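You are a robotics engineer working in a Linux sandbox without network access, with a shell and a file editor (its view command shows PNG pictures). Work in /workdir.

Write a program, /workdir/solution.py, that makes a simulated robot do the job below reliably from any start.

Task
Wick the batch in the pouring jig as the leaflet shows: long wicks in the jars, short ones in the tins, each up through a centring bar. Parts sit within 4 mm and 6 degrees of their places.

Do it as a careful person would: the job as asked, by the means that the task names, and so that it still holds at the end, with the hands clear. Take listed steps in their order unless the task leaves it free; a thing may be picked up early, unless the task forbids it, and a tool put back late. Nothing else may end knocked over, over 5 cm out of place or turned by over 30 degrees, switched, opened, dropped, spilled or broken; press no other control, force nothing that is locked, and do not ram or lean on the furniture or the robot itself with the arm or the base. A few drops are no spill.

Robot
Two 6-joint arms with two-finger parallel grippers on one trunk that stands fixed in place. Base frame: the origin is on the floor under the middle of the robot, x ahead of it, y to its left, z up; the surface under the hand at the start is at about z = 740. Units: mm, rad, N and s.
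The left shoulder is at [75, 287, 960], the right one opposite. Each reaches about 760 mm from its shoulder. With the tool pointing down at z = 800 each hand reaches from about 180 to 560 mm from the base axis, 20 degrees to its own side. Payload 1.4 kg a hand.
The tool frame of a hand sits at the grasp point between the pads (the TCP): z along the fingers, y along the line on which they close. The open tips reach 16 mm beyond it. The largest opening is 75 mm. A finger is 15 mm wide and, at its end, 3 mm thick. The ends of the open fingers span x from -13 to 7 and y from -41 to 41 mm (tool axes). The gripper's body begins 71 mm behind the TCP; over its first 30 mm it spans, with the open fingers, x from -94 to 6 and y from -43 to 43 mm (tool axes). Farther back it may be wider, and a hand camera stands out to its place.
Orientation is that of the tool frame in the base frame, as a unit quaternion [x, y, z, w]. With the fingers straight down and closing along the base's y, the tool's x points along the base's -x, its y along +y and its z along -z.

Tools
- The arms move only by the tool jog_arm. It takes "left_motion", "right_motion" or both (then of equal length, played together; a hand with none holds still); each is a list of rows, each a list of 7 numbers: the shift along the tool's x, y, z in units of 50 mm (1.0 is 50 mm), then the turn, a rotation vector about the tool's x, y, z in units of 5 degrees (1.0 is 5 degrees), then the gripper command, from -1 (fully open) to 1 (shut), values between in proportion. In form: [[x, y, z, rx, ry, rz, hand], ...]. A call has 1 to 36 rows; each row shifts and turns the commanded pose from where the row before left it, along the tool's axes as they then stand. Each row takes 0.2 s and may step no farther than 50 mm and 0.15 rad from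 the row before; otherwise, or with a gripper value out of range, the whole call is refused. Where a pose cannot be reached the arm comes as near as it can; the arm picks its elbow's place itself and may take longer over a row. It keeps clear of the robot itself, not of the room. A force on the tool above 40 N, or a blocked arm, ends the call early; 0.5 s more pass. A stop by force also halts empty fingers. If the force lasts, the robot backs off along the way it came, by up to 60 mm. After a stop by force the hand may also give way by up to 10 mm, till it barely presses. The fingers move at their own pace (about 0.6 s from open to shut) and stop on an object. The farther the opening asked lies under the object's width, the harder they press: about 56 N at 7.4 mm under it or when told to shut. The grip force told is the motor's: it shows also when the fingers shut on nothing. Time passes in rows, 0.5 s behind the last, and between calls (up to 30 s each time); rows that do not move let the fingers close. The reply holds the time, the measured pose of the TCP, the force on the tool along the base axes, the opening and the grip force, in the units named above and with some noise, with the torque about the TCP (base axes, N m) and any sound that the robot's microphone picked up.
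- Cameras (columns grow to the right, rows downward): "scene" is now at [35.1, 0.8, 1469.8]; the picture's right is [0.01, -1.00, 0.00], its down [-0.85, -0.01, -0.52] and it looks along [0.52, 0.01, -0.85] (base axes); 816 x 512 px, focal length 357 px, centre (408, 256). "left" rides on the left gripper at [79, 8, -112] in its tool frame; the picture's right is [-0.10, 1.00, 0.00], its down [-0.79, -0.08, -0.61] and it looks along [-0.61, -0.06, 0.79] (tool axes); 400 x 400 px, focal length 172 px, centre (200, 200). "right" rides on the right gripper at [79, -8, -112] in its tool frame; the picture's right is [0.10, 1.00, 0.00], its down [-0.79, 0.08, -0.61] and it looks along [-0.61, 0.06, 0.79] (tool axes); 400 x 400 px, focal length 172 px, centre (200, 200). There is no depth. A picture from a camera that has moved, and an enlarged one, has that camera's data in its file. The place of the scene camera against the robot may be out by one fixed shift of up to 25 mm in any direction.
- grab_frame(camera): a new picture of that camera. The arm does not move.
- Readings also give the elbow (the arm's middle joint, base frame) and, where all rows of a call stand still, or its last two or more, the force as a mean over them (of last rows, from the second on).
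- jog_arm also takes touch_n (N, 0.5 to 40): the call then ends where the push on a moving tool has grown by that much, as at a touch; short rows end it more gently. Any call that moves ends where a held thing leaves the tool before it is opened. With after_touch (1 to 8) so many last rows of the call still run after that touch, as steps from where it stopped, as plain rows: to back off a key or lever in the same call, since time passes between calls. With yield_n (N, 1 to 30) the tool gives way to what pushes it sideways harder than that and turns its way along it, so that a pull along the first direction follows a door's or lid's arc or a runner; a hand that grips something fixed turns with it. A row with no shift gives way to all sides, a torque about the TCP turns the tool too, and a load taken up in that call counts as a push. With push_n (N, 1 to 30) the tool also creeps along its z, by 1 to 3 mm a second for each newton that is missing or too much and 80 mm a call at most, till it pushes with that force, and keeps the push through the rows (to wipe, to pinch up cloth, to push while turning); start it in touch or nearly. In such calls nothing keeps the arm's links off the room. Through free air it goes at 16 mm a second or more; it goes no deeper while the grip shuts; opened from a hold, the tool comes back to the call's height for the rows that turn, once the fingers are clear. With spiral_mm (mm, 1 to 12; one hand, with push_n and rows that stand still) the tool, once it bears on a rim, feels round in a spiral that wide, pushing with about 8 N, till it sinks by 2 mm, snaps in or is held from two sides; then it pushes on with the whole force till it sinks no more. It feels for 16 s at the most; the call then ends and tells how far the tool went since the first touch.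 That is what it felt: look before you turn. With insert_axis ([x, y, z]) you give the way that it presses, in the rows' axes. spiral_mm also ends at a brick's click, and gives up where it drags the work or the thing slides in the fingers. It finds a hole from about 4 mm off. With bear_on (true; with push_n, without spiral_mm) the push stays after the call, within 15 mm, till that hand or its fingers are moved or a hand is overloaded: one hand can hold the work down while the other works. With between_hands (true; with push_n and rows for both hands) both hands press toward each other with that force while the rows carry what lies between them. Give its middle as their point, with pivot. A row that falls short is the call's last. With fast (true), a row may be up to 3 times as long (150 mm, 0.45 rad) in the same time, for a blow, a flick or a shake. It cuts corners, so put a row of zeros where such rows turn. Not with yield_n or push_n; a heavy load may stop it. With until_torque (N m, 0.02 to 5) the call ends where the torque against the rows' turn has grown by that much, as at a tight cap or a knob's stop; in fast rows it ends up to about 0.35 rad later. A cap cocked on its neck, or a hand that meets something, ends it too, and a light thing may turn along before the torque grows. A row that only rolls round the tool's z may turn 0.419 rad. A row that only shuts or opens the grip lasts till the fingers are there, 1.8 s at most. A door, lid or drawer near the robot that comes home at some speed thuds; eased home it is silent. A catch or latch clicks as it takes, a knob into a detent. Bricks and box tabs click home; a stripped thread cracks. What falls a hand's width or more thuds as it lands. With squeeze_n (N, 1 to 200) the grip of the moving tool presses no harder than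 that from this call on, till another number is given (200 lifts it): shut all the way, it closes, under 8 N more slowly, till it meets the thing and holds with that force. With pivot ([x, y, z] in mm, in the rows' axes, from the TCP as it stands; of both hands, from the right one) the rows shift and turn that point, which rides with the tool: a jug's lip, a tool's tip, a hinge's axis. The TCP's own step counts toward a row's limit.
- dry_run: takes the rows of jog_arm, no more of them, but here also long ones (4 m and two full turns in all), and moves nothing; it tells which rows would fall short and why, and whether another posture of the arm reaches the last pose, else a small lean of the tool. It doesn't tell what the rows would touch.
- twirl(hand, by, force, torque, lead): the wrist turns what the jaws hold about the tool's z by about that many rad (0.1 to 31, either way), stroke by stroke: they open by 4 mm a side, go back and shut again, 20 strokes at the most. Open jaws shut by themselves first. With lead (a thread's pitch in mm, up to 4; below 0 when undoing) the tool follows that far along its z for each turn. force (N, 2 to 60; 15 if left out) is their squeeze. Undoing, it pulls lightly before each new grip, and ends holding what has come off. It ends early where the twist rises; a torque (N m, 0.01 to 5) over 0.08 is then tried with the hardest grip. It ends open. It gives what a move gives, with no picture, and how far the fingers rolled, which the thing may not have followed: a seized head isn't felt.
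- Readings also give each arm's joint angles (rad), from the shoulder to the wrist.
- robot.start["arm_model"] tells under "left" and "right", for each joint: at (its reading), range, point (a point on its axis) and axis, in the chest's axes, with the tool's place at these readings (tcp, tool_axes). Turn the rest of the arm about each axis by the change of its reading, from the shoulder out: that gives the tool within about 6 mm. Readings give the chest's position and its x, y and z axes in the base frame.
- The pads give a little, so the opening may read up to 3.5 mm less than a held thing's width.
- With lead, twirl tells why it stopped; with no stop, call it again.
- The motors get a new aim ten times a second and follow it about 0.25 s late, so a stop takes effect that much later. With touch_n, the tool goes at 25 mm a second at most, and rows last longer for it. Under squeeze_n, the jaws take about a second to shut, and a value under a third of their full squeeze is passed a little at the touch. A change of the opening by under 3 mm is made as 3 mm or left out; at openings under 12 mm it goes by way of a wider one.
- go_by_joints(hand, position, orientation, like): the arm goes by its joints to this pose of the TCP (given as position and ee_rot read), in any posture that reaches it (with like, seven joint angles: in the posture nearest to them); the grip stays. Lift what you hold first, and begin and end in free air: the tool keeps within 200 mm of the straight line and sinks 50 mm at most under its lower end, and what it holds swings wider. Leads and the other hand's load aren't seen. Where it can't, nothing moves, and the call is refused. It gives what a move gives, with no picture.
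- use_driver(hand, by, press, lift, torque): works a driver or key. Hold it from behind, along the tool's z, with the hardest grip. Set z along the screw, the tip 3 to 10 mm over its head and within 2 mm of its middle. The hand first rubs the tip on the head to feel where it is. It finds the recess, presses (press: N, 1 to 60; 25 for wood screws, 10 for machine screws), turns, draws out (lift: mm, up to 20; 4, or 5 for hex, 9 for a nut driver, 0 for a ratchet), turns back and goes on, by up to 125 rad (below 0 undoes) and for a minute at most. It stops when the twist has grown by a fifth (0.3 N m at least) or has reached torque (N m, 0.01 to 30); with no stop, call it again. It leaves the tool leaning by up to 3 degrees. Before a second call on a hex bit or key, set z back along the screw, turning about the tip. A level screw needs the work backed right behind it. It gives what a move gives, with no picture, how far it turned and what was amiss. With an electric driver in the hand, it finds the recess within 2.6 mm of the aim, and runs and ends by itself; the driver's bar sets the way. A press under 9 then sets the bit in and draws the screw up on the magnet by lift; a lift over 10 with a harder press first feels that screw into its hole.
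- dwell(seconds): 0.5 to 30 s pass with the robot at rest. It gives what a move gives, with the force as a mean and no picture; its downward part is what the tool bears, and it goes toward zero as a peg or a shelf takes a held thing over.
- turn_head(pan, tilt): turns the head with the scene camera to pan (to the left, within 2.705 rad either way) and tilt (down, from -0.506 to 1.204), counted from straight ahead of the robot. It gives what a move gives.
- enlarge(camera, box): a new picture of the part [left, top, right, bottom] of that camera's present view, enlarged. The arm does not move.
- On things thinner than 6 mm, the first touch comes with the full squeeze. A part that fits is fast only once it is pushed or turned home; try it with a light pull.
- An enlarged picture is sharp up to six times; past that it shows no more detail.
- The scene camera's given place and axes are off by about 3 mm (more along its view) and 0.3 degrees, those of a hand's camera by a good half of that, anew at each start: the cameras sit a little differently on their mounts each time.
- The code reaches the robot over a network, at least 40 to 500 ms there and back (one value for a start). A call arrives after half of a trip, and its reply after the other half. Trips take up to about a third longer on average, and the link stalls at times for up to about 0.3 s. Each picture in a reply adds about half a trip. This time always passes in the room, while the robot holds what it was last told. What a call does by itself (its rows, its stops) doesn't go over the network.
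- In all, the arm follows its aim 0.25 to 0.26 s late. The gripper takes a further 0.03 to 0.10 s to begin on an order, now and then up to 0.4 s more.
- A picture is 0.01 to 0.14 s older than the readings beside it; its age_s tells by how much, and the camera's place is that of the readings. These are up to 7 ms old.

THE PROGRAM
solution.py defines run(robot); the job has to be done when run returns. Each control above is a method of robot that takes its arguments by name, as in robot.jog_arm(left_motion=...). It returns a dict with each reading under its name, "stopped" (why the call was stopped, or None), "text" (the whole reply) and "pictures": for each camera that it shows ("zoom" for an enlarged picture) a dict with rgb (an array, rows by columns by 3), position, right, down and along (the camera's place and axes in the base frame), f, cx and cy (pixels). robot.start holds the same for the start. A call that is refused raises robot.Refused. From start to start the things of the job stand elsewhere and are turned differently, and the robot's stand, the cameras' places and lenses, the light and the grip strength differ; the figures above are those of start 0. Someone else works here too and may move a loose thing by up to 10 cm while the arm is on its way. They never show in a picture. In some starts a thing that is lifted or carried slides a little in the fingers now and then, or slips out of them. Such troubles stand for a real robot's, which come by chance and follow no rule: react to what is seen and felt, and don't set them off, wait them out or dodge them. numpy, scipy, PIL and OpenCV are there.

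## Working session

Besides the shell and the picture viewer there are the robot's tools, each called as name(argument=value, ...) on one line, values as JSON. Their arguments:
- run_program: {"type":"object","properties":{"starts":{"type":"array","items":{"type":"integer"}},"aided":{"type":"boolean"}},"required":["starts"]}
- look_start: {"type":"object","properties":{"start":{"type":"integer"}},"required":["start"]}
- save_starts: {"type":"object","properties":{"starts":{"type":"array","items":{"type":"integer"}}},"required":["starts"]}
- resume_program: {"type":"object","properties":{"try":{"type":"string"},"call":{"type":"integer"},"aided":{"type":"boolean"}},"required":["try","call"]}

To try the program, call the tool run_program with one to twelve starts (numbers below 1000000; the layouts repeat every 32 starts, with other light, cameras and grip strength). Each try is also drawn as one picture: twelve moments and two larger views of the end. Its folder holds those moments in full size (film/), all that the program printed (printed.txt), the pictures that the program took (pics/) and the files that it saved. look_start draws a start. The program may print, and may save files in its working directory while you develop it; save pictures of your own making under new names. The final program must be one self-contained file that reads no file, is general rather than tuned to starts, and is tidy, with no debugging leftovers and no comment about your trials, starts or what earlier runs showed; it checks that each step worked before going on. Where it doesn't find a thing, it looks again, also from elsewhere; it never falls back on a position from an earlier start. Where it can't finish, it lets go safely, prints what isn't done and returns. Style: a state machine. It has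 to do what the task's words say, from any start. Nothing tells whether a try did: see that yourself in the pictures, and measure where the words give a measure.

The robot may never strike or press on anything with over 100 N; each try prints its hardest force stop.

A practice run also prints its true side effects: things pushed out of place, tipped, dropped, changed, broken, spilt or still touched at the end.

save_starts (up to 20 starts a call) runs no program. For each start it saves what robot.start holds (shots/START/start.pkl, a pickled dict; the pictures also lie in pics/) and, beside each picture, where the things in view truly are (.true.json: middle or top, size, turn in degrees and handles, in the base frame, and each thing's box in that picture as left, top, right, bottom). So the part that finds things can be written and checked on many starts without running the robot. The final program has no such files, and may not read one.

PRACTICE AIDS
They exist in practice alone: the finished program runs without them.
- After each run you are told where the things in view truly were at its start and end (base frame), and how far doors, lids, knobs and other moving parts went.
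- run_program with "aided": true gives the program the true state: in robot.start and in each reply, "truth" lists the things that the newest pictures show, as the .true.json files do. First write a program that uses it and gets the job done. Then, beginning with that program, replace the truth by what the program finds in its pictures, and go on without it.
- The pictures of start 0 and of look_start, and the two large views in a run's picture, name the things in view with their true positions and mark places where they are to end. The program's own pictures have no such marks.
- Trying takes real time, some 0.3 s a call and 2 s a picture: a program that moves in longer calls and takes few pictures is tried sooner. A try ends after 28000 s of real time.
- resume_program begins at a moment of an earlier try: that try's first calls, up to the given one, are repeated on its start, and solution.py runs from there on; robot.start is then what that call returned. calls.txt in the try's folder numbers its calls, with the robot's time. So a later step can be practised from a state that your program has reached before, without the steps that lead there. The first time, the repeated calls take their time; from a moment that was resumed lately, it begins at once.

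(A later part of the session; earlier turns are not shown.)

```bash
cd /workdir && cut -c1-210 runs/028_start215/log.txt | sed -n 1,95p
```

```text
#12 SURVEY {'tin': 2, 'jar': 3, 'bar': 5, 'short wick': 2, 'long wick': 3} [0, 0, 0, 0, 0]
  #16 cal left [-2.5 -1.6 -2.2 -1.8 -0.9  1.5]
  #20 cal left [-0.3  1.2  3.2  0.7 -0.8  0.4]
  #24 cal left [-1.1  0.3  0.4 -0.7 -0.  -0.3]
  #28 cal left [-0.3  0.2 -0.   0.   0.   0.4]
  #33 cal right [  3.4 -24.7 -14.9  -4.9   6.   -1.8]
  #37 cal right [ 1.6  5.4 -0.4 -2.9 -0.6  0.6]
#38 t=63 CHOOSE tin at [640.5  -0. ] -> 3 right tilt 44 az 30/30 open 74 gap 14/6
  #42 part True s=0.95 loc [-0.6  7.6 -2.   1.2  1.2 -0.1] |  true-est [-0.   1.7  0. ] tilt 0/0.0
  #45 part True s=0.91 loc [ 2.3  5.   0.8  0.6 -0.1  0.4] |  true-est [0.6 3.  0. ] tilt 0/0.0
  #54 settle True n=8 from [-1.2  1.4 -4.3] to [ 1.2 -0.1  2.2  0.  -0.6  0.3]
  #57 part True s=0.97 loc [ 1.4  1.1  0.3 -0.1  0.2 -0.2] |  true-est [1.9 2.8 0. ] tilt 0/0.0
  #59 settle True n=2 from [ 2.1 -0.2 -0.8] to [-0.2  0.2 -1.1 -0.2  0.6 -0.5]
  #63 load True s=0.94 loc [ 0.4  1.  -1.9 -0.1  0.1  0.1] | hold [18.9  0.2 21.2] axis [-39.    0.2 -42. ] open 53.2 true-est [ 0.8  1.5 -0.7] tilt 1/0.2
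  #66 load True s=0.88 loc [ 3.8 -1.9 -1.4  0.   0.2  0.1] | hold [18.9  0.1 21.1] axis [-39.    0.3 -42. ] open 53.2 true-est [-0.2 -0.6 -0.1] tilt 1/0.7
  #67 glide [-4.  -0.3 -3.3 -0.3  0.5 -0. ] F [-0.3 -1.2  1. ]
  #69 load True s=0.95 loc [ 0.9 -0.3  1.1  0.  -0.1 -0. ] | hold [18.9 -0.1 21.2] axis [-39.    0.3 -42. ] open 53.2 true-est [-0.7 -0.8  0.6] tilt 1/0.6
  #71 settle True n=2 from [-2.4 -0.3  1.9] to [ 0.4  0.2 -0.5 -0.3  0.3 -0.1]
  #72 glide [ 0.6 -0.1  6.1  0.1  0.  -0.3] F [-2.2 -1.2  5.6]
  #73 glide [-0.9 -0.  -2.9 -0.5  0.4  0.1] F [-0.8  0.  -1.7]
  #75 load True s=0.88 loc [-0.7  0.3 -1.4 -0.   0.1 -0. ] | hold [19.  -0.  21.1] axis [-39.    0.3 -42. ] open 53.2 true-est [0.4 0.1 0.9] tilt 1/0.7
  #79 settle True n=4 from [-1.6  0.7 -0.4] to [ 0.7  0.5  1.2 -0.1  0.3  0.2]
  #80 glide [ 0.1 -1.6  0.  -0.1  0.  -0.3] F [-0.2  0.5  2.7]
  #84 check True s=0.87 loc [-0.9  1.2 -0.6  0.1  0.1  0.3] | off [ 0.6  0.4  0.3  0.5  0.4 -0. ] top [0.8 0.1 0.3] true-est [-0.7  0.7  0.2] tilt 0/0.6
#84 t=133 CHOOSE tin at [667.3 -92.1] -> 1 right tilt 44 az 0/30 open 74 gap 15/6
  #88 part True s=0.94 loc [ 0.1 -0.1 -0.8  0.1  0.   0. ] |  true-est [1.1 7.4 0. ] tilt 0/0.0
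  #91 part True s=0.86 loc [-0.  -0.   0.6  0.  -0.3 -0. ] |  true-est [2.6 8.9 0. ] tilt 0/0.0
  #92 settle True n=0 from [-0.8  1.1 -0.7] to [-0.8  1.1 -0.7  0.3  0.  -0.2]
  #95 part True s=0.92 loc [ 0.1  0.   0.5 -0.   0.2  0. ] |  true-est [4.6 8.8 0. ] tilt 0/0.0
  #95 settle True n=0 from [1.3 0.6 1. ] to [1.3 0.6 1.  0.  0.  0.1]
  #99 load True s=0.97 loc FAILED | hold [18.9  0.3 20.1] axis [-39.2  -0.2 -41.8] open 53.0 true-est [ 3.9  8.8 -2. ] tilt 0/0.1
  #102 load True s=0.97 loc [-3.9 -7.1 -2.6 -0.3  0.4  0. ] | hold [18.9  0.2 20.1] axis [-39.3  -0.1 -41.7] open 53.0 true-est [ 0.4  0.1 -0.2] tilt 2/2.0
  #103 glide [ -0.9  -4.4 -11.4  -1.3   0.4  -0.2] F [3.1 5.3 1.7]
  #105 load True s=0.97 loc [0.8 2.6 0.9 0.1 0.  0.4] | hold [18.5  0.2 20.2] axis [-38.8  -0.2 -42.2] open 53.0 true-est [ 0.5  0.8 -0.6] tilt 1/0.8
  #117 settle False n=12 from [ 0.7 -0.  -5.9] to [-2.4 -3.3 -5.3 -1.  -0.1  0.4]
>>> #117 Trying again: the tin was caught on its way down
  #120 load True s=1.0 loc [ 0.1 -0.  -0.5 -0.1  0.1 -0.1] | hold [18.2  0.4 20.1] axis [-38.7  -0.4 -42.3] open 52.8 true-est [-0.2 -0.1 -0.4] tilt 1/0.7
  #124 load True s=0.99 loc [-2.3 -1.9 -0.5 -0.1  0.   0.1] | hold [18.1  0.4 20.2] axis [-38.5  -0.4 -42.4] open 52.8 true-est [-0.5 -0.8  0. ] tilt 0/0.1
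  #125 glide [-2.6 -1.2 -6.6 -0.7  0.7  0. ] F [2.3 2.8 0.5]
  #127 load True s=0.94 loc [-1.  -0.8  0.6 -0.  -0.2  0. ] | hold [18.2  0.2 20. ] axis [-38.6  -0.3 -42.3] open 52.8 true-est [-0.1 -0.5  0.2] tilt 1/0.9
  #128 settle False n=1 from [-3.  -1.8 -1.7] to [11.1 14.1 16.8  3.2 -2.7  0.2]
>>> #128 Trying again: the tin was caught on its way down
  #131 load True s=0.99 loc [-1.3 -0.8 -1.8 -0.   0.2 -0. ] | hold [18.1  0.4 20. ] axis [-38.8  -0.4 -42.1] open 52.8 true-est [-0.6 -0.7 -1.4] tilt 3/3.3
  #134 load True s=0.9 loc [ 2.9 -1.6  0.2 -0.1 -0.2 -0.2] | hold [18.1  0.4 20. ] axis [-38.7  -0.5 -42.2] open 52.8 true-est [ 0.9 -0.5 -0. ] tilt 1/0.7
  #135 glide [-2.8 -2.8 -9.3 -0.8  0.8 -0.2] F [-3.1 -4.3 -0.2]
  #137 load True s=0.91 loc [ 0.5 -0.6  1.5  0.1 -0.   0.1] | hold [18.1  0.4 19.9] axis [-38.8  -0.3 -42.2] open 52.8 true-est [-0.3 -0.4  0.1] tilt 1/1.1
  #140 settle False n=3 from [-1.9 -2.9 -3.6] to [ 7.8 11.9 29.4  3.2 -2.1  0.1]
>>> #140 Trying again: the tin was caught on its way down
  #143 load True s=0.99 loc [-1.6 -1.9 -2.  -0.1  0.1 -0.1] | hold [18.1  0.4 19.8] axis [-39.   -0.4 -41.9] open 53.0 true-est [1.4 1.2 3.1] tilt 2/1.6
  #147 load True s=0.9 loc [ 0.9  0.5  0.4  0.1 -0.  -0. ] | hold [18.   0.3 19.9] axis [-38.9  -0.3 -42. ] open 53.0 true-est [-0.1  0.  -0.2] tilt 1/1.1
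  #148 glide [-1.3 -1.4 -6.1 -0.7  0.4  0.3] F [0.9 1.8 0.5]
  #150 load True s=0.94 loc [ 0.6 -0.1  1.3 -0.  -0.1  0.1] | hold [18.   0.3 19.9] axis [-38.9  -0.3 -42.1] open 53.0 true-est [ 0.3 -0.4  0.1] tilt 1/0.8
  #154 settle False n=4 from [-0.3 -0.9 -0.6] to [ 2.5  4.7 18.4  0.9 -0.9  0.6]
>>> #154 Trying again: the tin was caught on its way down
  #157 load True s=1.0 loc [-1.6 -2.2 -1.7 -0.   0.2  0.1] | hold [17.9  0.4 19.9] axis [-38.8  -0.4 -42.1] open 52.8 true-est [ 0.1 -1.   0.1] tilt 0/0.1
  #160 load True s=1.0 loc [ 0.8  0.6  0.9  0.  -0.1  0. ] | hold [18.   0.4 19.9] axis [-38.9  -0.4 -42. ] open 52.8 true-est [ 0.3 -0.  -0.4] tilt 0/0.2
  #161 glide [-2.4 -2.3 -8.3 -0.6  0.7 -0.1] F [ 2.1  2.5 -0.2]
  #163 load True s=0.9 loc [ 0.7  0.8  0.7  0.  -0.   0.1] | hold [18.   0.3 19.9] axis [-38.7  -0.3 -42.2] open 52.8 true-est [ 0.1  0.5 -0.6] tilt 1/0.6
  #165 settle False n=2 from [-1.2 -0.7 -3.9] to [ 6.7  8.9 22.1  2.3 -1.7 -0.3]
>>> #165 Trying again: the tin was caught on its way down
  #168 load True s=0.99 loc [-0.2  0.1 -1.1 -0.   0.1 -0.1] | hold [18.   0.4 19.9] axis [-38.9  -0.4 -42.1] open 52.8 true-est [ 0.3 -0.1  0.1] tilt 2/1.9
  #172 load True s=1.0 loc [ 0.3 -0.4  0.2 -0.   0.  -0. ] | hold [18.   0.4 19.8] axis [-39.   -0.3 -42. ] open 52.8 true-est [-0.5  0.1 -0.3] tilt 0/0.3
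  #173 glide [ -3.1  -2.3 -15.9  -0.7   0.9  -0.1] F [ 2.4  3.9 -0.2]
  #175 load True s=0.98 loc [ 1.9  1.1  0.3 -0.1 -0.1  0.1] | hold [17.5  0.2 20. ] axis [-38.4  -0.4 -42.5] open 52.8 true-est [-0.4  0.3 -0.2] tilt 0/0.4
  #183 settle False n=8 from [ -0.6  -0.4 -11.3] to [ 4.1  7.8 18.2  1.9 -1.5  0. ]
>>> #183 Trying again: the tin was caught on its way down
  #186 load True s=1.0 loc [-1.7 -2.  -0.3  0.  -0.  -0.1] | hold [17.5  0.4 20.2] axis [-38.   -0.4 -42.9] open 52.8 true-est [-0.1 -0.2  1.9] tilt 3/3.1
  #189 load True s=0.96 loc [-1.2  0.8 -0.9  0.1  0.4  0. ] | hold [17.7  0.2 20.2] axis [-38.2  -0.1 -42.7] open 52.8 true-est [ 4.6 -1.  -4.8] tilt 1/1.5
  #190 glide [-3.1 -0.8 -2.3 -0.1  0.8  0.1] F [-0.1 -0.2  1.3]
  #192 load True s=0.95 loc FAILED | hold [17.6  0.4 20.2] axis [-38.   -0.3 -42.9] open 52.8 true-est [ 3.  -2.5  0.2] tilt 1/0.5
  #195 settle True n=3 from [-2.1 -1.3  1.8] to [-0.1  0.2  0.3 -0.3 -0.1  0.1]
  #196 glide [-1.1 -0.7  0.3 -0.2 -0.   0.1] F [-0.3  0.6  5. ]
  #200 check False s=0.52 loc FAILED | off [ 1.2 -4.7  0.   0.   0.   0. ] top [ 1.2 -4.7  0. ] true-est [1.9 1.  0. ] tilt 0/0.0
  #203 check True s=0.74 loc [ 1.9  2.5  0.3 -0.2 -0.4  0.3] | off [ 2.4 -5.1  0.   0.   0.  -0. ] top [ 2.4 -5.1  0. ] true-est [0.7 1.4 0. ] tilt 0/0.0
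#203 t=293 CHOOSE tin at [ 378.8 -252.5] -> [312.   -7.5 740. ] right tilt 0 az -30/-15 open 74 gap 19/20
  #207 part True s=0.8 loc [ 0.8  2.8 -3.6  0.   0.1  0.2] |  true-est [0.8 1.3 0. ] tilt 0/0.0
  #210 part True s=0.84 loc [-0.3  2.3  1.1  0.  -0.   0.3] |  true-est [0.1 0.8 0. ] tilt 0/0.0
  #211 settle True n=0 from [-0.7 -0.3 -1.3] to [-0.7 -0.3 -1.3 -0.1  0.3 -0. ]
  #214 part True s=0.9 loc [-0.4  1.4  1.3 -0.  -0.1  0.1] |  true-est [0.1 0.6 0. ] tilt 0/0.0
  #216 settle True n=2 from [-1.8 -0.1  0.6] to [-1.4  0.1 -1.  -0.1 -0.  -0.3]
  #220 load True s=0.97 loc [ 0.1 -0.9 -0.7 -0.2  0.2 -0.2] | hold [-0.1  0.4 30. ] axis [ -1.1  -0.1 -57.3] open 53.0 true-est [-0.6  1.2 -0.8] tilt 0/0.7
  #223 load True s=0.91 loc [ 2.  -3.4 -1.3 -0.3 -0.2 -0.3] | hold [-0.2  0.5 30.1] axis [ -1.1  -0.2 -57.3] open 53.0 true-est [-0.3 -1.9  0.9] tilt 1/0.5
  #224 glide [-2.   0.9 -2.3  0.1  0.2  0.3] F [ 0.3 -0.2  1.7]
  #226 load True s=0.96 loc [-0.3 -3.   1.4 -0.2 -0.3 -0.2] | hold [-0.1  0.4 30. ] axis [ -1.2  -0.2 -57.3] open 53.0 true-est [-0.4 -1.4  1.1] tilt 1/0.2
  #232 settle True n=6 from [-2.5 -1.3  2.9] to [ 0.6 -0.3  0.4 -0.1 -0.   0.2]
  #233 glide [-0.6 -0.3  0.8 -0.1  0.2 -0.1] F [ 0.5 -0.7  2.5]
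  #237 check True s=0.9 loc [-0.2  0.1 -0.4 -0.1  0.6  0.2] | off [-1.1  0.3  0.  -0.   0.   0. ] top [-1.1  0.3  0. ] true-est [ 0.2 -1.   0. ] tilt 0/0.0
#237 t=350 CHOOSE tin at [310.9  -7.2] -> 1 left tilt 0 az 30/-105 open 74 gap 23/6
  #242 part True s=0.87 loc [ 0.6 -0.1 -0.4  0.   0.1 -0. ] |  true-est [-0.1 -0.2  0. ] tilt 0/0.0
  #245 part True s=0.84 loc [-0.7 -0.2 -1.1 -0.2 -0.1 -0.3] |  true-est [-0.3 -0.4  0. ] tilt 0/0.0
  #246 settle True n=0 from [-0.3 -0.2 -1.3] to [-0.3 -0.2 -1.3 -0.2 -0.2  0.1]
  #249 part True s=0.86 loc [-0.3  0.3 -0.5 -0.   0.  -0. ] |  true-est [ 0.2 -0.4  0. ] tilt 0/0.0
  #250 settle True n=1 from [-1.8  1.8 -2.2] to [ 0.2  0.4 -1.3 -0.1  0.1 -0.1]
  #254 load True s=0.86 loc [-0.4  0.1  0.1  0.2  0.   0.1] | hold [ 1.4  0.  29.2] axis [ -0.3  -0.5 -57.3] open 52.2 true-est [ 0.2 -0.4 -0.9] tilt 0/0.4
  #257 load True s=0.93 loc [-0.9 -1.2 -0.1 -0.3 -0.1 -0.1] | hold [ 1.5  0.  29.3] axis [ -1.   -0.5 -57.3] open 52.2 true-est [-0.   0.1 -0.8] tilt 0/0.5
```

```bash
cd /workdir && cut -c1-210 runs/028_start215/log.txt | sed -n 170,228p
```

```text
#498 SEARCH [578.  379.8 908.2] FAILED {'bar': 5, 'short wick': 2, 'long wick': 3} 44.0
#502 SEARCH [ 186.9   29.5 1008.8] [ 0.   0.3  0.8 -0.  -0.2  0.2] {'bar': 5, 'short wick': 2, 'long wick': 3} 35.0
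#502 SEARCH [ 186.9   29.5 1008.8] [ 0.   0.3  0.8 -0.  -0.2  0.2] {'bar': 5, 'short wick': 2, 'long wick': 3} 27.0
#506 SEARCH [ 142.7  337.  1007. ] [ 0.4 -0.4  0.4 -0.  -0.3 -0.1] {'bar': 5, 'short wick': 2, 'long wick': 3} 21.0
#510 SEARCH [ 294.7  481.3 1007.5] [-0.  -0.2  0.  -0.  -0.  -0.1] {'bar': 5, 'short wick': 2, 'long wick': 3} 17.0
#514 SEARCH [ 324.2  241.3 1010. ] [ 0.6  0.8 -0.2 -0.  -0.   0.1] {'bar': 5, 'short wick': 2, 'long wick': 3} 13.0
#518 SEARCH [514.8 560.1 908. ] FAILED {'bar': 5, 'short wick': 2, 'long wick': 3} 9.0
#523 SEARCH [ 289.  -246.3 1004.1] [ 0.9  0.1  0.4 -0.  -0.2 -0. ] {'bar': 5, 'short wick': 2, 'long wick': 3} 7.0
#528 SEARCH [ 509.3  398.5 1006.6] [-0.3  0.7  0.3  0.   0.2  0.1] {'bar': 5, 'short wick': 2, 'long wick': 3} 5.0
#533 SEARCH [ 572.9 -114.  1005.9] [-0.6  2.5 -1.2  0.5 -0.1 -0.1] {'bar': 5, 'short wick': 2, 'long wick': 3} 3.0
#538 SEARCH [ 296.2  404.5 1009.9] FAILED {'bar': 5, 'short wick': 2, 'long wick': 3} 2.0
#543 SEARCH [ 373.3 -412.8 1006.1] [ 0.7  0.1  0.   0.2 -0.3 -0.3] {'bar': 5, 'short wick': 2, 'long wick': 3} 1.0
#548 SEARCH [450.5 101.8 940.7] [ 0.   0.2  0.   0.1  0.1 -0.1] {'bar': 5, 'short wick': 2, 'long wick': 3} 0.0
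>>> #548 Setback: no jar is in view that a hand can take
#555 SURVEY {'bar': 5, 'short wick': 2, 'long wick': 3} [1, 1, 1, 1, 0]
#559 SEARCH [463.6 330.1 964.8] [ 0.1  0.7 -0.6  0.1  0.   0.1] {'bar': 5, 'short wick': 2, 'long wick': 3} 9818.0
#559 SEARCH [463.6 330.1 964.8] [ 0.1  0.7 -0.6  0.1  0.   0.1] {'bar': 5, 'short wick': 2, 'long wick': 3} 7803.0
#563 SEARCH [490.8 364.7 939.2] [ 0.1 -0.8 -0.2 -0.2 -0.1  0.1] {'bar': 5, 'short wick': 2, 'long wick': 3} 6040.0
#567 SEARCH [481.2 294.6 969.5] [-0.1  0.6 -1.1  0.2  0.1  0.2] {'bar': 5, 'short wick': 2, 'long wick': 3} 4677.0
#571 SEARCH [579.6 304.9 907.8] FAILED {'bar': 5, 'short wick': 2, 'long wick': 3} 4112.0
#575 SEARCH [ 349.9  351.  1009.8] [ 0.   0.1  0.4 -0.2 -0.1  0.1] {'bar': 5, 'short wick': 2, 'long wick': 3} 3497.0
#580 SEARCH [ 321.9  -38.6 1004.4] [ 1.8  0.5 -0.2 -0.1 -0.   0.2] {'bar': 5, 'short wick': 2, 'long wick': 3} 2924.0
#585 SEARCH [ 420.2  373.5 1006.8] [ 0.3 -0.5 -0.7 -0.  -0.1 -0. ] {'bar': 5, 'short wick': 2, 'long wick': 3} 2547.0
#589 SEARCH [525.3 150.9 942.4] [ 0.5 -0.2  0.8  0.6 -0.1  0.1] {'bar': 5, 'short wick': 2, 'long wick': 3} 2155.0
#593 SEARCH [ 330.4  199.2 1008.1] [ 0.2 -0.1 -0.5 -0.3 -0.2  0.1] {'bar': 5, 'short wick': 2, 'long wick': 3} 1895.0
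#598 SEARCH [ 331.8 -148.2 1004.2] [ 0.7  0.5 -0.2  0.1 -0.1  0. ] {'bar': 5, 'short wick': 2, 'long wick': 3} 1628.0
#603 SEARCH [ 547.3  155.6 1007. ] [-0.2  0.6  0.5 -0.1 -0.2 -0.1] {'bar': 5, 'short wick': 2, 'long wick': 3} 1547.0
#608 SEARCH [ 461.6 -198.9  965.5] [1.  1.7 0.8 0.5 0.1 0. ] {'bar': 5, 'short wick': 2, 'long wick': 3} 1416.0
#613 SEARCH [ 359.6  327.5 1009.5] [ 0.   0.1 -0.   0.   0.   0. ] {'bar': 5, 'short wick': 2, 'long wick': 3} 1293.0
#618 SEARCH [ 297.9 -356.2 1002. ] [ 0.4 -0.2 -0.5 -0.  -0.3 -0. ] {'bar': 5, 'short wick': 2, 'long wick': 3} 1176.0
>>> #618 Setback: no jar is in view that a hand can take
#625 SURVEY {'bar': 5, 'short wick': 2, 'long wick': 3} [1, 1, 1, 1, 0]
>>> #625 Setback: no jar is in view that a hand can take
#631 SURVEY {'bar': 5, 'short wick': 2, 'long wick': 3} [1, 1, 1, 1, 0]
>>> #631 Setback: no jar is in view that a hand can take
#637 SURVEY {'bar': 5, 'short wick': 2, 'long wick': 3} [1, 1, 1, 1, 0]
>>> #637 Setback: no jar is in view that a hand can take
#643 SURVEY {'bar': 5, 'long wick': 3, 'short wick': 2} [1, 1, 1, 1, 0]
>>> #643 Setback: no jar is in view that a hand can take
#649 SURVEY {'bar': 5, 'short wick': 2, 'long wick': 3} [1, 1, 1, 1, 0]
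>>> #649 Setback: no jar is in view that a hand can take
#655 SURVEY {'bar': 5, 'short wick': 2, 'long wick': 3} [1, 1, 1, 1, 0]
>>> #655 Setback: no jar is in view that a hand can take
#661 SURVEY {'bar': 5, 'short wick': 2, 'long wick': 3} [1, 1, 1, 1, 0]
>>> #661 Setback: no jar is in view that a hand can take
#667 SURVEY {'bar': 5, 'short wick': 2, 'long wick': 3} [1, 1, 1, 1, 0]
>>> #667 Setback: no jar is in view that a hand can take
>>> #667 Not done: pocket 5 has no jar in place
>>> #667 Not done: pocket 2 has no short wick in place
>>> #667 Not done: pocket 4 has no short wick in place
>>> #667 Not done: pocket 1 has no long wick in place
>>> #667 Not done: pocket 3 has no long wick in place
>>> #667 Not done: pocket 5 has no long wick in place
>>> #667 Not done: pocket 2 has no bar in place
>>> #667 Not done: pocket 4 has no bar in place
>>> #667 Not done: pocket 1 has no bar in place
>>> #667 Not done: pocket 3 has no bar in place
>>> #667 Not done: pocket 5 has no bar in place
>>> #667 END t=1132 real 1154 cpu 231
```

View /workdir/runs/028_start215/film.png

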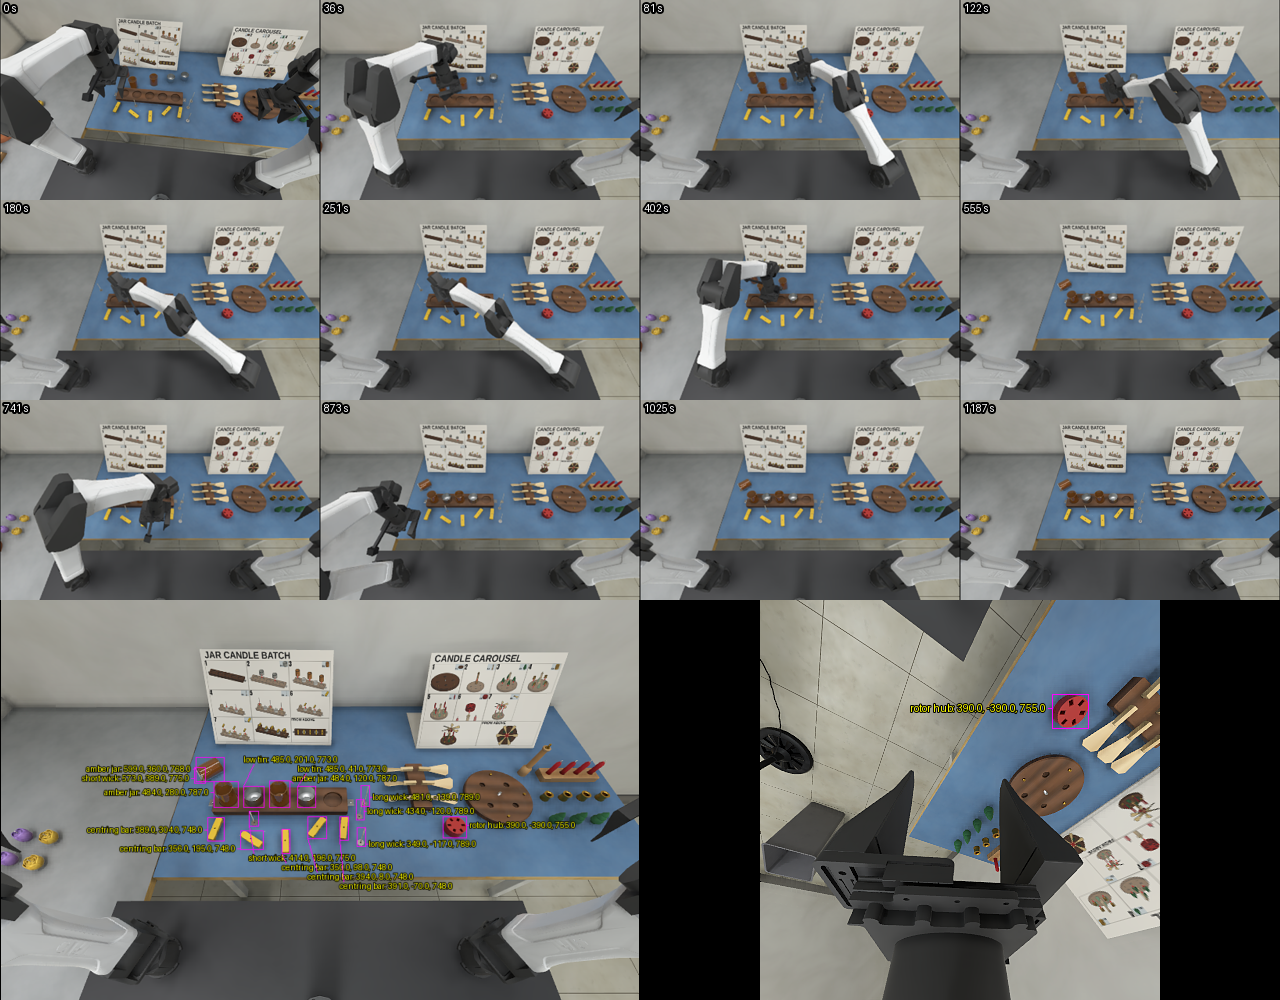

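```bash
cd /workdir && export OMP_NUM_THREADS=1 OPENBLAS_NUM_THREADS=1; cut -c1-200 runs/028_start215/log.txt | sed -n 128,150p; cat t79.py; cat t74.py; cat dev.py
```

```text
  #344 part True s=0.82 loc [0.2 0.  0.2 0.  0.2 0. ] |  true-est [-0.5 -0.3 -0. ] tilt 0/0.0
  #347 part True s=0.88 loc [-0.1  0.1  0.4 -0.1  0.  -0. ] |  true-est [-0.7 -0.  -0. ] tilt 0/0.0
  #349 settle True n=1 from [-0.3 -2.4 -1.7] to [-0.6 -0.2 -1.2 -0.3  0.  -0. ]
  #352 part True s=0.88 loc [ 0.2 -0.2 -0.3 -0.2 -0.2  0. ] |  true-est [-1.1  0.5 -0. ] tilt 0/0.0
  #355 settle True n=3 from [-1.4  1.1  0.2] to [ 0.9  0.   0.8 -0.2 -0.5  0.4]
  #359 load True s=0.85 loc [-0.6 -0.4 -0.3 -0.1 -0.1  0.2] | hold [34.7  0.3 43.3] axis [-35.6  -0.3 -44.9] open 53.5 true-est [-1.1  0.6 -0.2] tilt 1/1.0
>>> #360 STOPPED stopped in row 5 (left hand): the held thing left the tool; the commanded pose is now the measured one
TEXT ['stopped in row 5 (left hand): the held thing left the tool; the commanded pose is now the measured one']
>>> #361 Setback: the jar has left the fingers
#368 SURVEY {'bar': 5, 'short wick': 2, 'long wick': 3} [1, 1, 1, 1, 0]
#372 SEARCH [465.3 326.4 966.5] [-0.   0.  -0.4  0.2  0.1 -0.2] {'bar': 5, 'short wick': 2, 'long wick': 3} 10001.0
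#372 SEARCH [465.3 326.4 966.5] [-0.   0.  -0.4  0.2  0.1 -0.2] {'bar': 5, 'short wick': 2, 'long wick': 3} 7878.0
#376 SEARCH [491.8 364.3 943.2] [-0.1 -0.4 -0.2 -0.1 -0.1  0. ] {'bar': 5, 'short wick': 2, 'long wick': 3} 6069.0
#380 SEARCH [480.2 294.3 969.6] [ 0.1  1.2 -0.9  0.1  0.   0.3] {'bar': 5, 'short wick': 2, 'long wick': 3} 4677.0
#384 SEARCH [578.7 302.2 908.5] FAILED {'bar': 5, 'short wick': 2, 'long wick': 3} 4106.0
#388 SEARCH [ 350.4  350.2 1010.4] [ 0.7  0.5  0.8 -0.2 -0.2  0.1] {'bar': 5, 'short wick': 2, 'long wick': 3} 3494.0
#393 SEARCH [ 321.1  -37.4 1003.2] [ 2.   0.8 -0.2 -0.1 -0.2  0.1] {'bar': 5, 'short wick': 2, 'long wick': 3} 2919.0
#398 SEARCH [ 423.5  376.5 1006.3] [-0.   0.3 -0.5  0.  -0.1  0.1] {'bar': 5, 'short wick': 2, 'long wick': 3} 2535.0
#402 SEARCH [439.   96.4 965. ] [ 0.6  0.1 -1.   0.2  0.1  0.1] {'bar': 5, 'short wick': 2, 'long wick': 3} 2150.0
#406 SEARCH [ 431.6  214.4 1011.2] [-0.2 -0.4  0.  -0.3 -0.   0.1] {'bar': 5, 'short wick': 2, 'long wick': 3} 1869.0
#411 SEARCH [ 389.3 -159.3 1001.9] [ 0.3  2.  -0.9  0.2 -0.2  0.2] {'bar': 5, 'short wick': 2, 'long wick': 3} 1630.0
#415 SEARCH [ 342.5 -247.1 1006.8] [ 0.7 -3.5 -0.4  0.1 -0.1 -0. ] {'bar': 5, 'short wick': 2, 'long wick': 3} 1466.0
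#420 SEARCH [ 545.5  155.9 1007.7] [ 0.1  1.   0.7 -0.1 -0.3 -0.1] {'bar': 5, 'short wick': 2, 'long wick': 3} 1385.0
from dev import *
np.set_printoptions(precision=3,suppress=True,linewidth=200)
for a in sys.argv[1:]:
    run,n=a.split(':'); n=int(n); rec=record(run)
    job,R,_=snapshot(rec,n,'watch_load'); arm=job.arm; print(a,arm.name,R.n,'aim',arm.aim,'J',arm.joints); p=tool_pose(arm.side,arm.aim)
    for m in range(R.n,R.n+12):
        nm,kw,r=rec[1][m]
        if nm!='jog_arm': continue
        rows=np.array(kw[arm.name+'_motion'])
        for k,row in enumerate(rows):
            p=p@nudge(frame(),np.r_[row[:3]*50,row[3:6]*np.radians(5)])
        print('  ',m+1,len(rows),'aim',p[:3,3].round(0),tool_joints(arm.side,p),'got',r[arm.name+'_position'],np.delete(r[arm.name+'_joint angles'],2))
from dev import *
np.set_printoptions(precision=3,suppress=True,linewidth=200)
rec=record(sys.argv[1]); side=sys.argv[4]
for k in range(int(sys.argv[2]),int(sys.argv[3])):
    nm,kw,r=rec[1][k-1]
    if nm in('jog_arm','go_by_joints') and not isinstance(r,str):
        rows=np.array(kw.get(side+'_motion',[[0]*7]))
        print(k,nm,len(rows),'sum',rows.sum(0)[:6]*[50,50,50,5,5,5],'t',r['t'],'pos',r[side+'_position'],'J',r[side+'_joint angles'],'F',r[side+'_force'],'elbow',r[side+'_elbow'],r['stopped'])
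        ex=[l for l in r['text'].split('\n') if not l.startswith(('t:','left','right','chest','head','truth'))]
        if ex: print('    ',ex)
from core import *
import json,glob,pickle,time,sys,os
from PIL import Image
np.set_printoptions(precision=2,suppress=True,linewidth=200)
NAME={'amber jar':JAR,'low tin':TIN,'long wick':LONG_WICK,'short wick':SHORT_WICK,'centring bar':BAR}
def loadpic(f):
    f=f[:-4] if f.endswith('.png') else f
    p=json.load(open(f+'.json'))
    for k in ('position','right','down','along'): p[k]=np.array(p[k])
    p['rgb']=np.array(Image.open(f+'.png').convert('RGB')); return p
def rgb(v): return np.clip(np.exp(v.tone)-12,0,255).astype(np.uint8)
def overlay(v,things,scale=1,im=None,col=(0,255,0)):
    if im is None: im=cv2.resize(rgb(v),None,fx=scale,fy=scale,interpolation=cv2.INTER_CUBIC)
    for t in things:
        for u in v.project(edges(v,t,things)[:,:3])*scale: cv2.circle(im,(int(u[0]),int(u[1])),1,col,-1)
    return im
def crop(v,things,t,half=60,size=400,marks=True):
    c=(t.position+t.top)/2;u=v.project(c);h=half*v.f/v.depth(c);s=size/(2*h)
    A=np.array([[s,0,-s*(u[0]-h-.5)-.5],[0,s,-s*(u[1]-h-.5)-.5]]);im=cv2.warpAffine(rgb(v),A,(size,size),flags=cv2.INTER_CUBIC)
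    if marks:
        for th in things:
            for w in (v.project(edges(v,th,things)[:,:3])-u+h)*s:
                if 0<=w[0]<size and 0<=w[1]<size: im[int(w[1]),int(w[0])]=(0,255,0) if th is t else (255,0,255);im[max(int(w[1])-1,0),int(w[0])]=im[int(w[1]),int(w[0])]
    return im
def label(im,s): cv2.putText(im,str(s),(3,14),cv2.FONT_HERSHEY_SIMPLEX,.45,(255,255,255),1);return im
def save(f,ims,cols):
    h=max(i.shape[0] for i in ims);w=max(i.shape[1] for i in ims);cols=min(cols,len(ims))
    W=np.zeros((h*((len(ims)+cols-1)//cols),w*cols,3),np.uint8)
    for k,i in enumerate(ims): W[k//cols*h:k//cols*h+i.shape[0],k%cols*w:k%cols*w+i.shape[1]]=i
    Image.fromarray(W).save(f)
def truth007(s):
    T={}
    for L in json.load(open(f'runs/007_start{s}/truth.json')):
        for t in L or []: T[(t['name'],tuple(t['centre']))]=t
    return [standing(NAME[t['name']],t['centre'],np.radians(t['yaw'])) for t in T.values() if t['name'] in NAME]
def head007(s): return View([loadpic(f) for f in sorted(glob.glob(f'runs/007_start{s}/pics/*_zoom.png'))])

import io, core as _core
class Refused(Exception): pass
class Replay:
    replay=True; Refused=Refused
    def __init__(s,rec,n=0): s.start,s.log,s.n=rec[0],rec[1],n
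    def __getattr__(s,name):
        def call(**kw):
            nm,k,r=s.log[s.n]; assert nm==name,(s.n,nm,name); s.n+=1
            if isinstance(r,str): raise Refused(r)
            return reply(r)
        return call
def reply(r):
    d=dict(r); d['pictures']={k:{a:(cv2.imdecode(b,1) if a=='rgb' else b) for a,b in p.items()} for k,p in r['pictures'].items()}; return d
def record(run): return pickle.load(open(f'runs/{run}/rec.pkl','rb'))
def snapshot(rec,n,what=None):
    """the job as it was on entering the first snapshot at or after call n"""
    n,w,b=next(s for s in rec[2] if s[0]>=n and (what is None or s[1]==what)); R=Replay(rec,n)
    class U(pickle.Unpickler):
        def persistent_load(s,p): return R if p=='robot' else None if p=='view' else rec[3][p[1]] if p[0]=='big' else getattr(_core,p[1])
    job=U(io.BytesIO(b)).load(); return job,R,w
def pic(rec,n,scale=1):
    """picture of call number n (1-based)"""
    while isinstance(rec[1][n-1][2],str) or not rec[1][n-1][2]['pictures']: n-=1
    im=next(iter(reply(rec[1][n-1][2])['pictures'].values()))['rgb']
    return label(cv2.resize(im,None,fx=scale,fy=scale,interpolation=cv2.INTER_CUBIC),n)
def truth(rec,n):
    return next(r['truth'] for _,_,r in rec[1][:n][::-1] if not isinstance(r,str) and r.get('truth'))
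def head(rec,n):
    """(job, head view) of the first survey at or after call n"""
    job,R,_=snapshot(rec,n,'survey'); k=R.n
    while not (rec[1][k][0]=='enlarge' and rec[1][k][1]['camera']=='scene'): k+=1
    v=View([reply(l[2])['pictures']['zoom'] for l in rec[1][k:k+6]]); v.pose=job.head_fix@v.pose
    v.screen(frame(job.plate),PLATE_FACES); v.tone-=colour_cast(v); return job,v
def hand(rec,n):
    """(job, hand view) of the search state at or after call n, located"""
    job,R,_=snapshot(rec,n,'search'); k=R.n
    while rec[1][k][0]!='grab_frame': k+=1
    arm=next(a for a in job.arms if a.name==rec[1][k][1]['camera']); arm.read(next(l[2] for l in rec[1][:k][::-1] if l[0] in('jog_arm','go_by_joints'))); R.n=k
    v=arm.look(job.jig.position[None]); arm.locate(v,job.things); return job,v
_snapshot=snapshot
def snapshot(rec,n,what=None):
    job,R,w=_snapshot(rec,n,what)
    if 'arm' not in job.__dict__: job.arm=job.take.arm if job.take else None; job.searches=0; job.unreviewed=list(range(5))
    return job,R,w
_snapshot2=snapshot
def snapshot(rec,n,what=None):
    job,R,w=_snapshot2(rec,n,what)
    if 'plate' not in job.__dict__:
        job.plate=np.zeros(3)
        try: job.plate[0]=_snapshot(rec,0,'calibrate')[0].arms[0].base[0]
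        except StopIteration: pass
        for a in job.arms: a.plate=job.plate
    return job,R,w
_snapshot3=snapshot
def snapshot(rec,n,what=None):
    job,R,w=_snapshot3(rec,n,what)
    if 'suspect' not in job.__dict__: job.suspect=[]; job.reviewed=False
    return job,R,w
```

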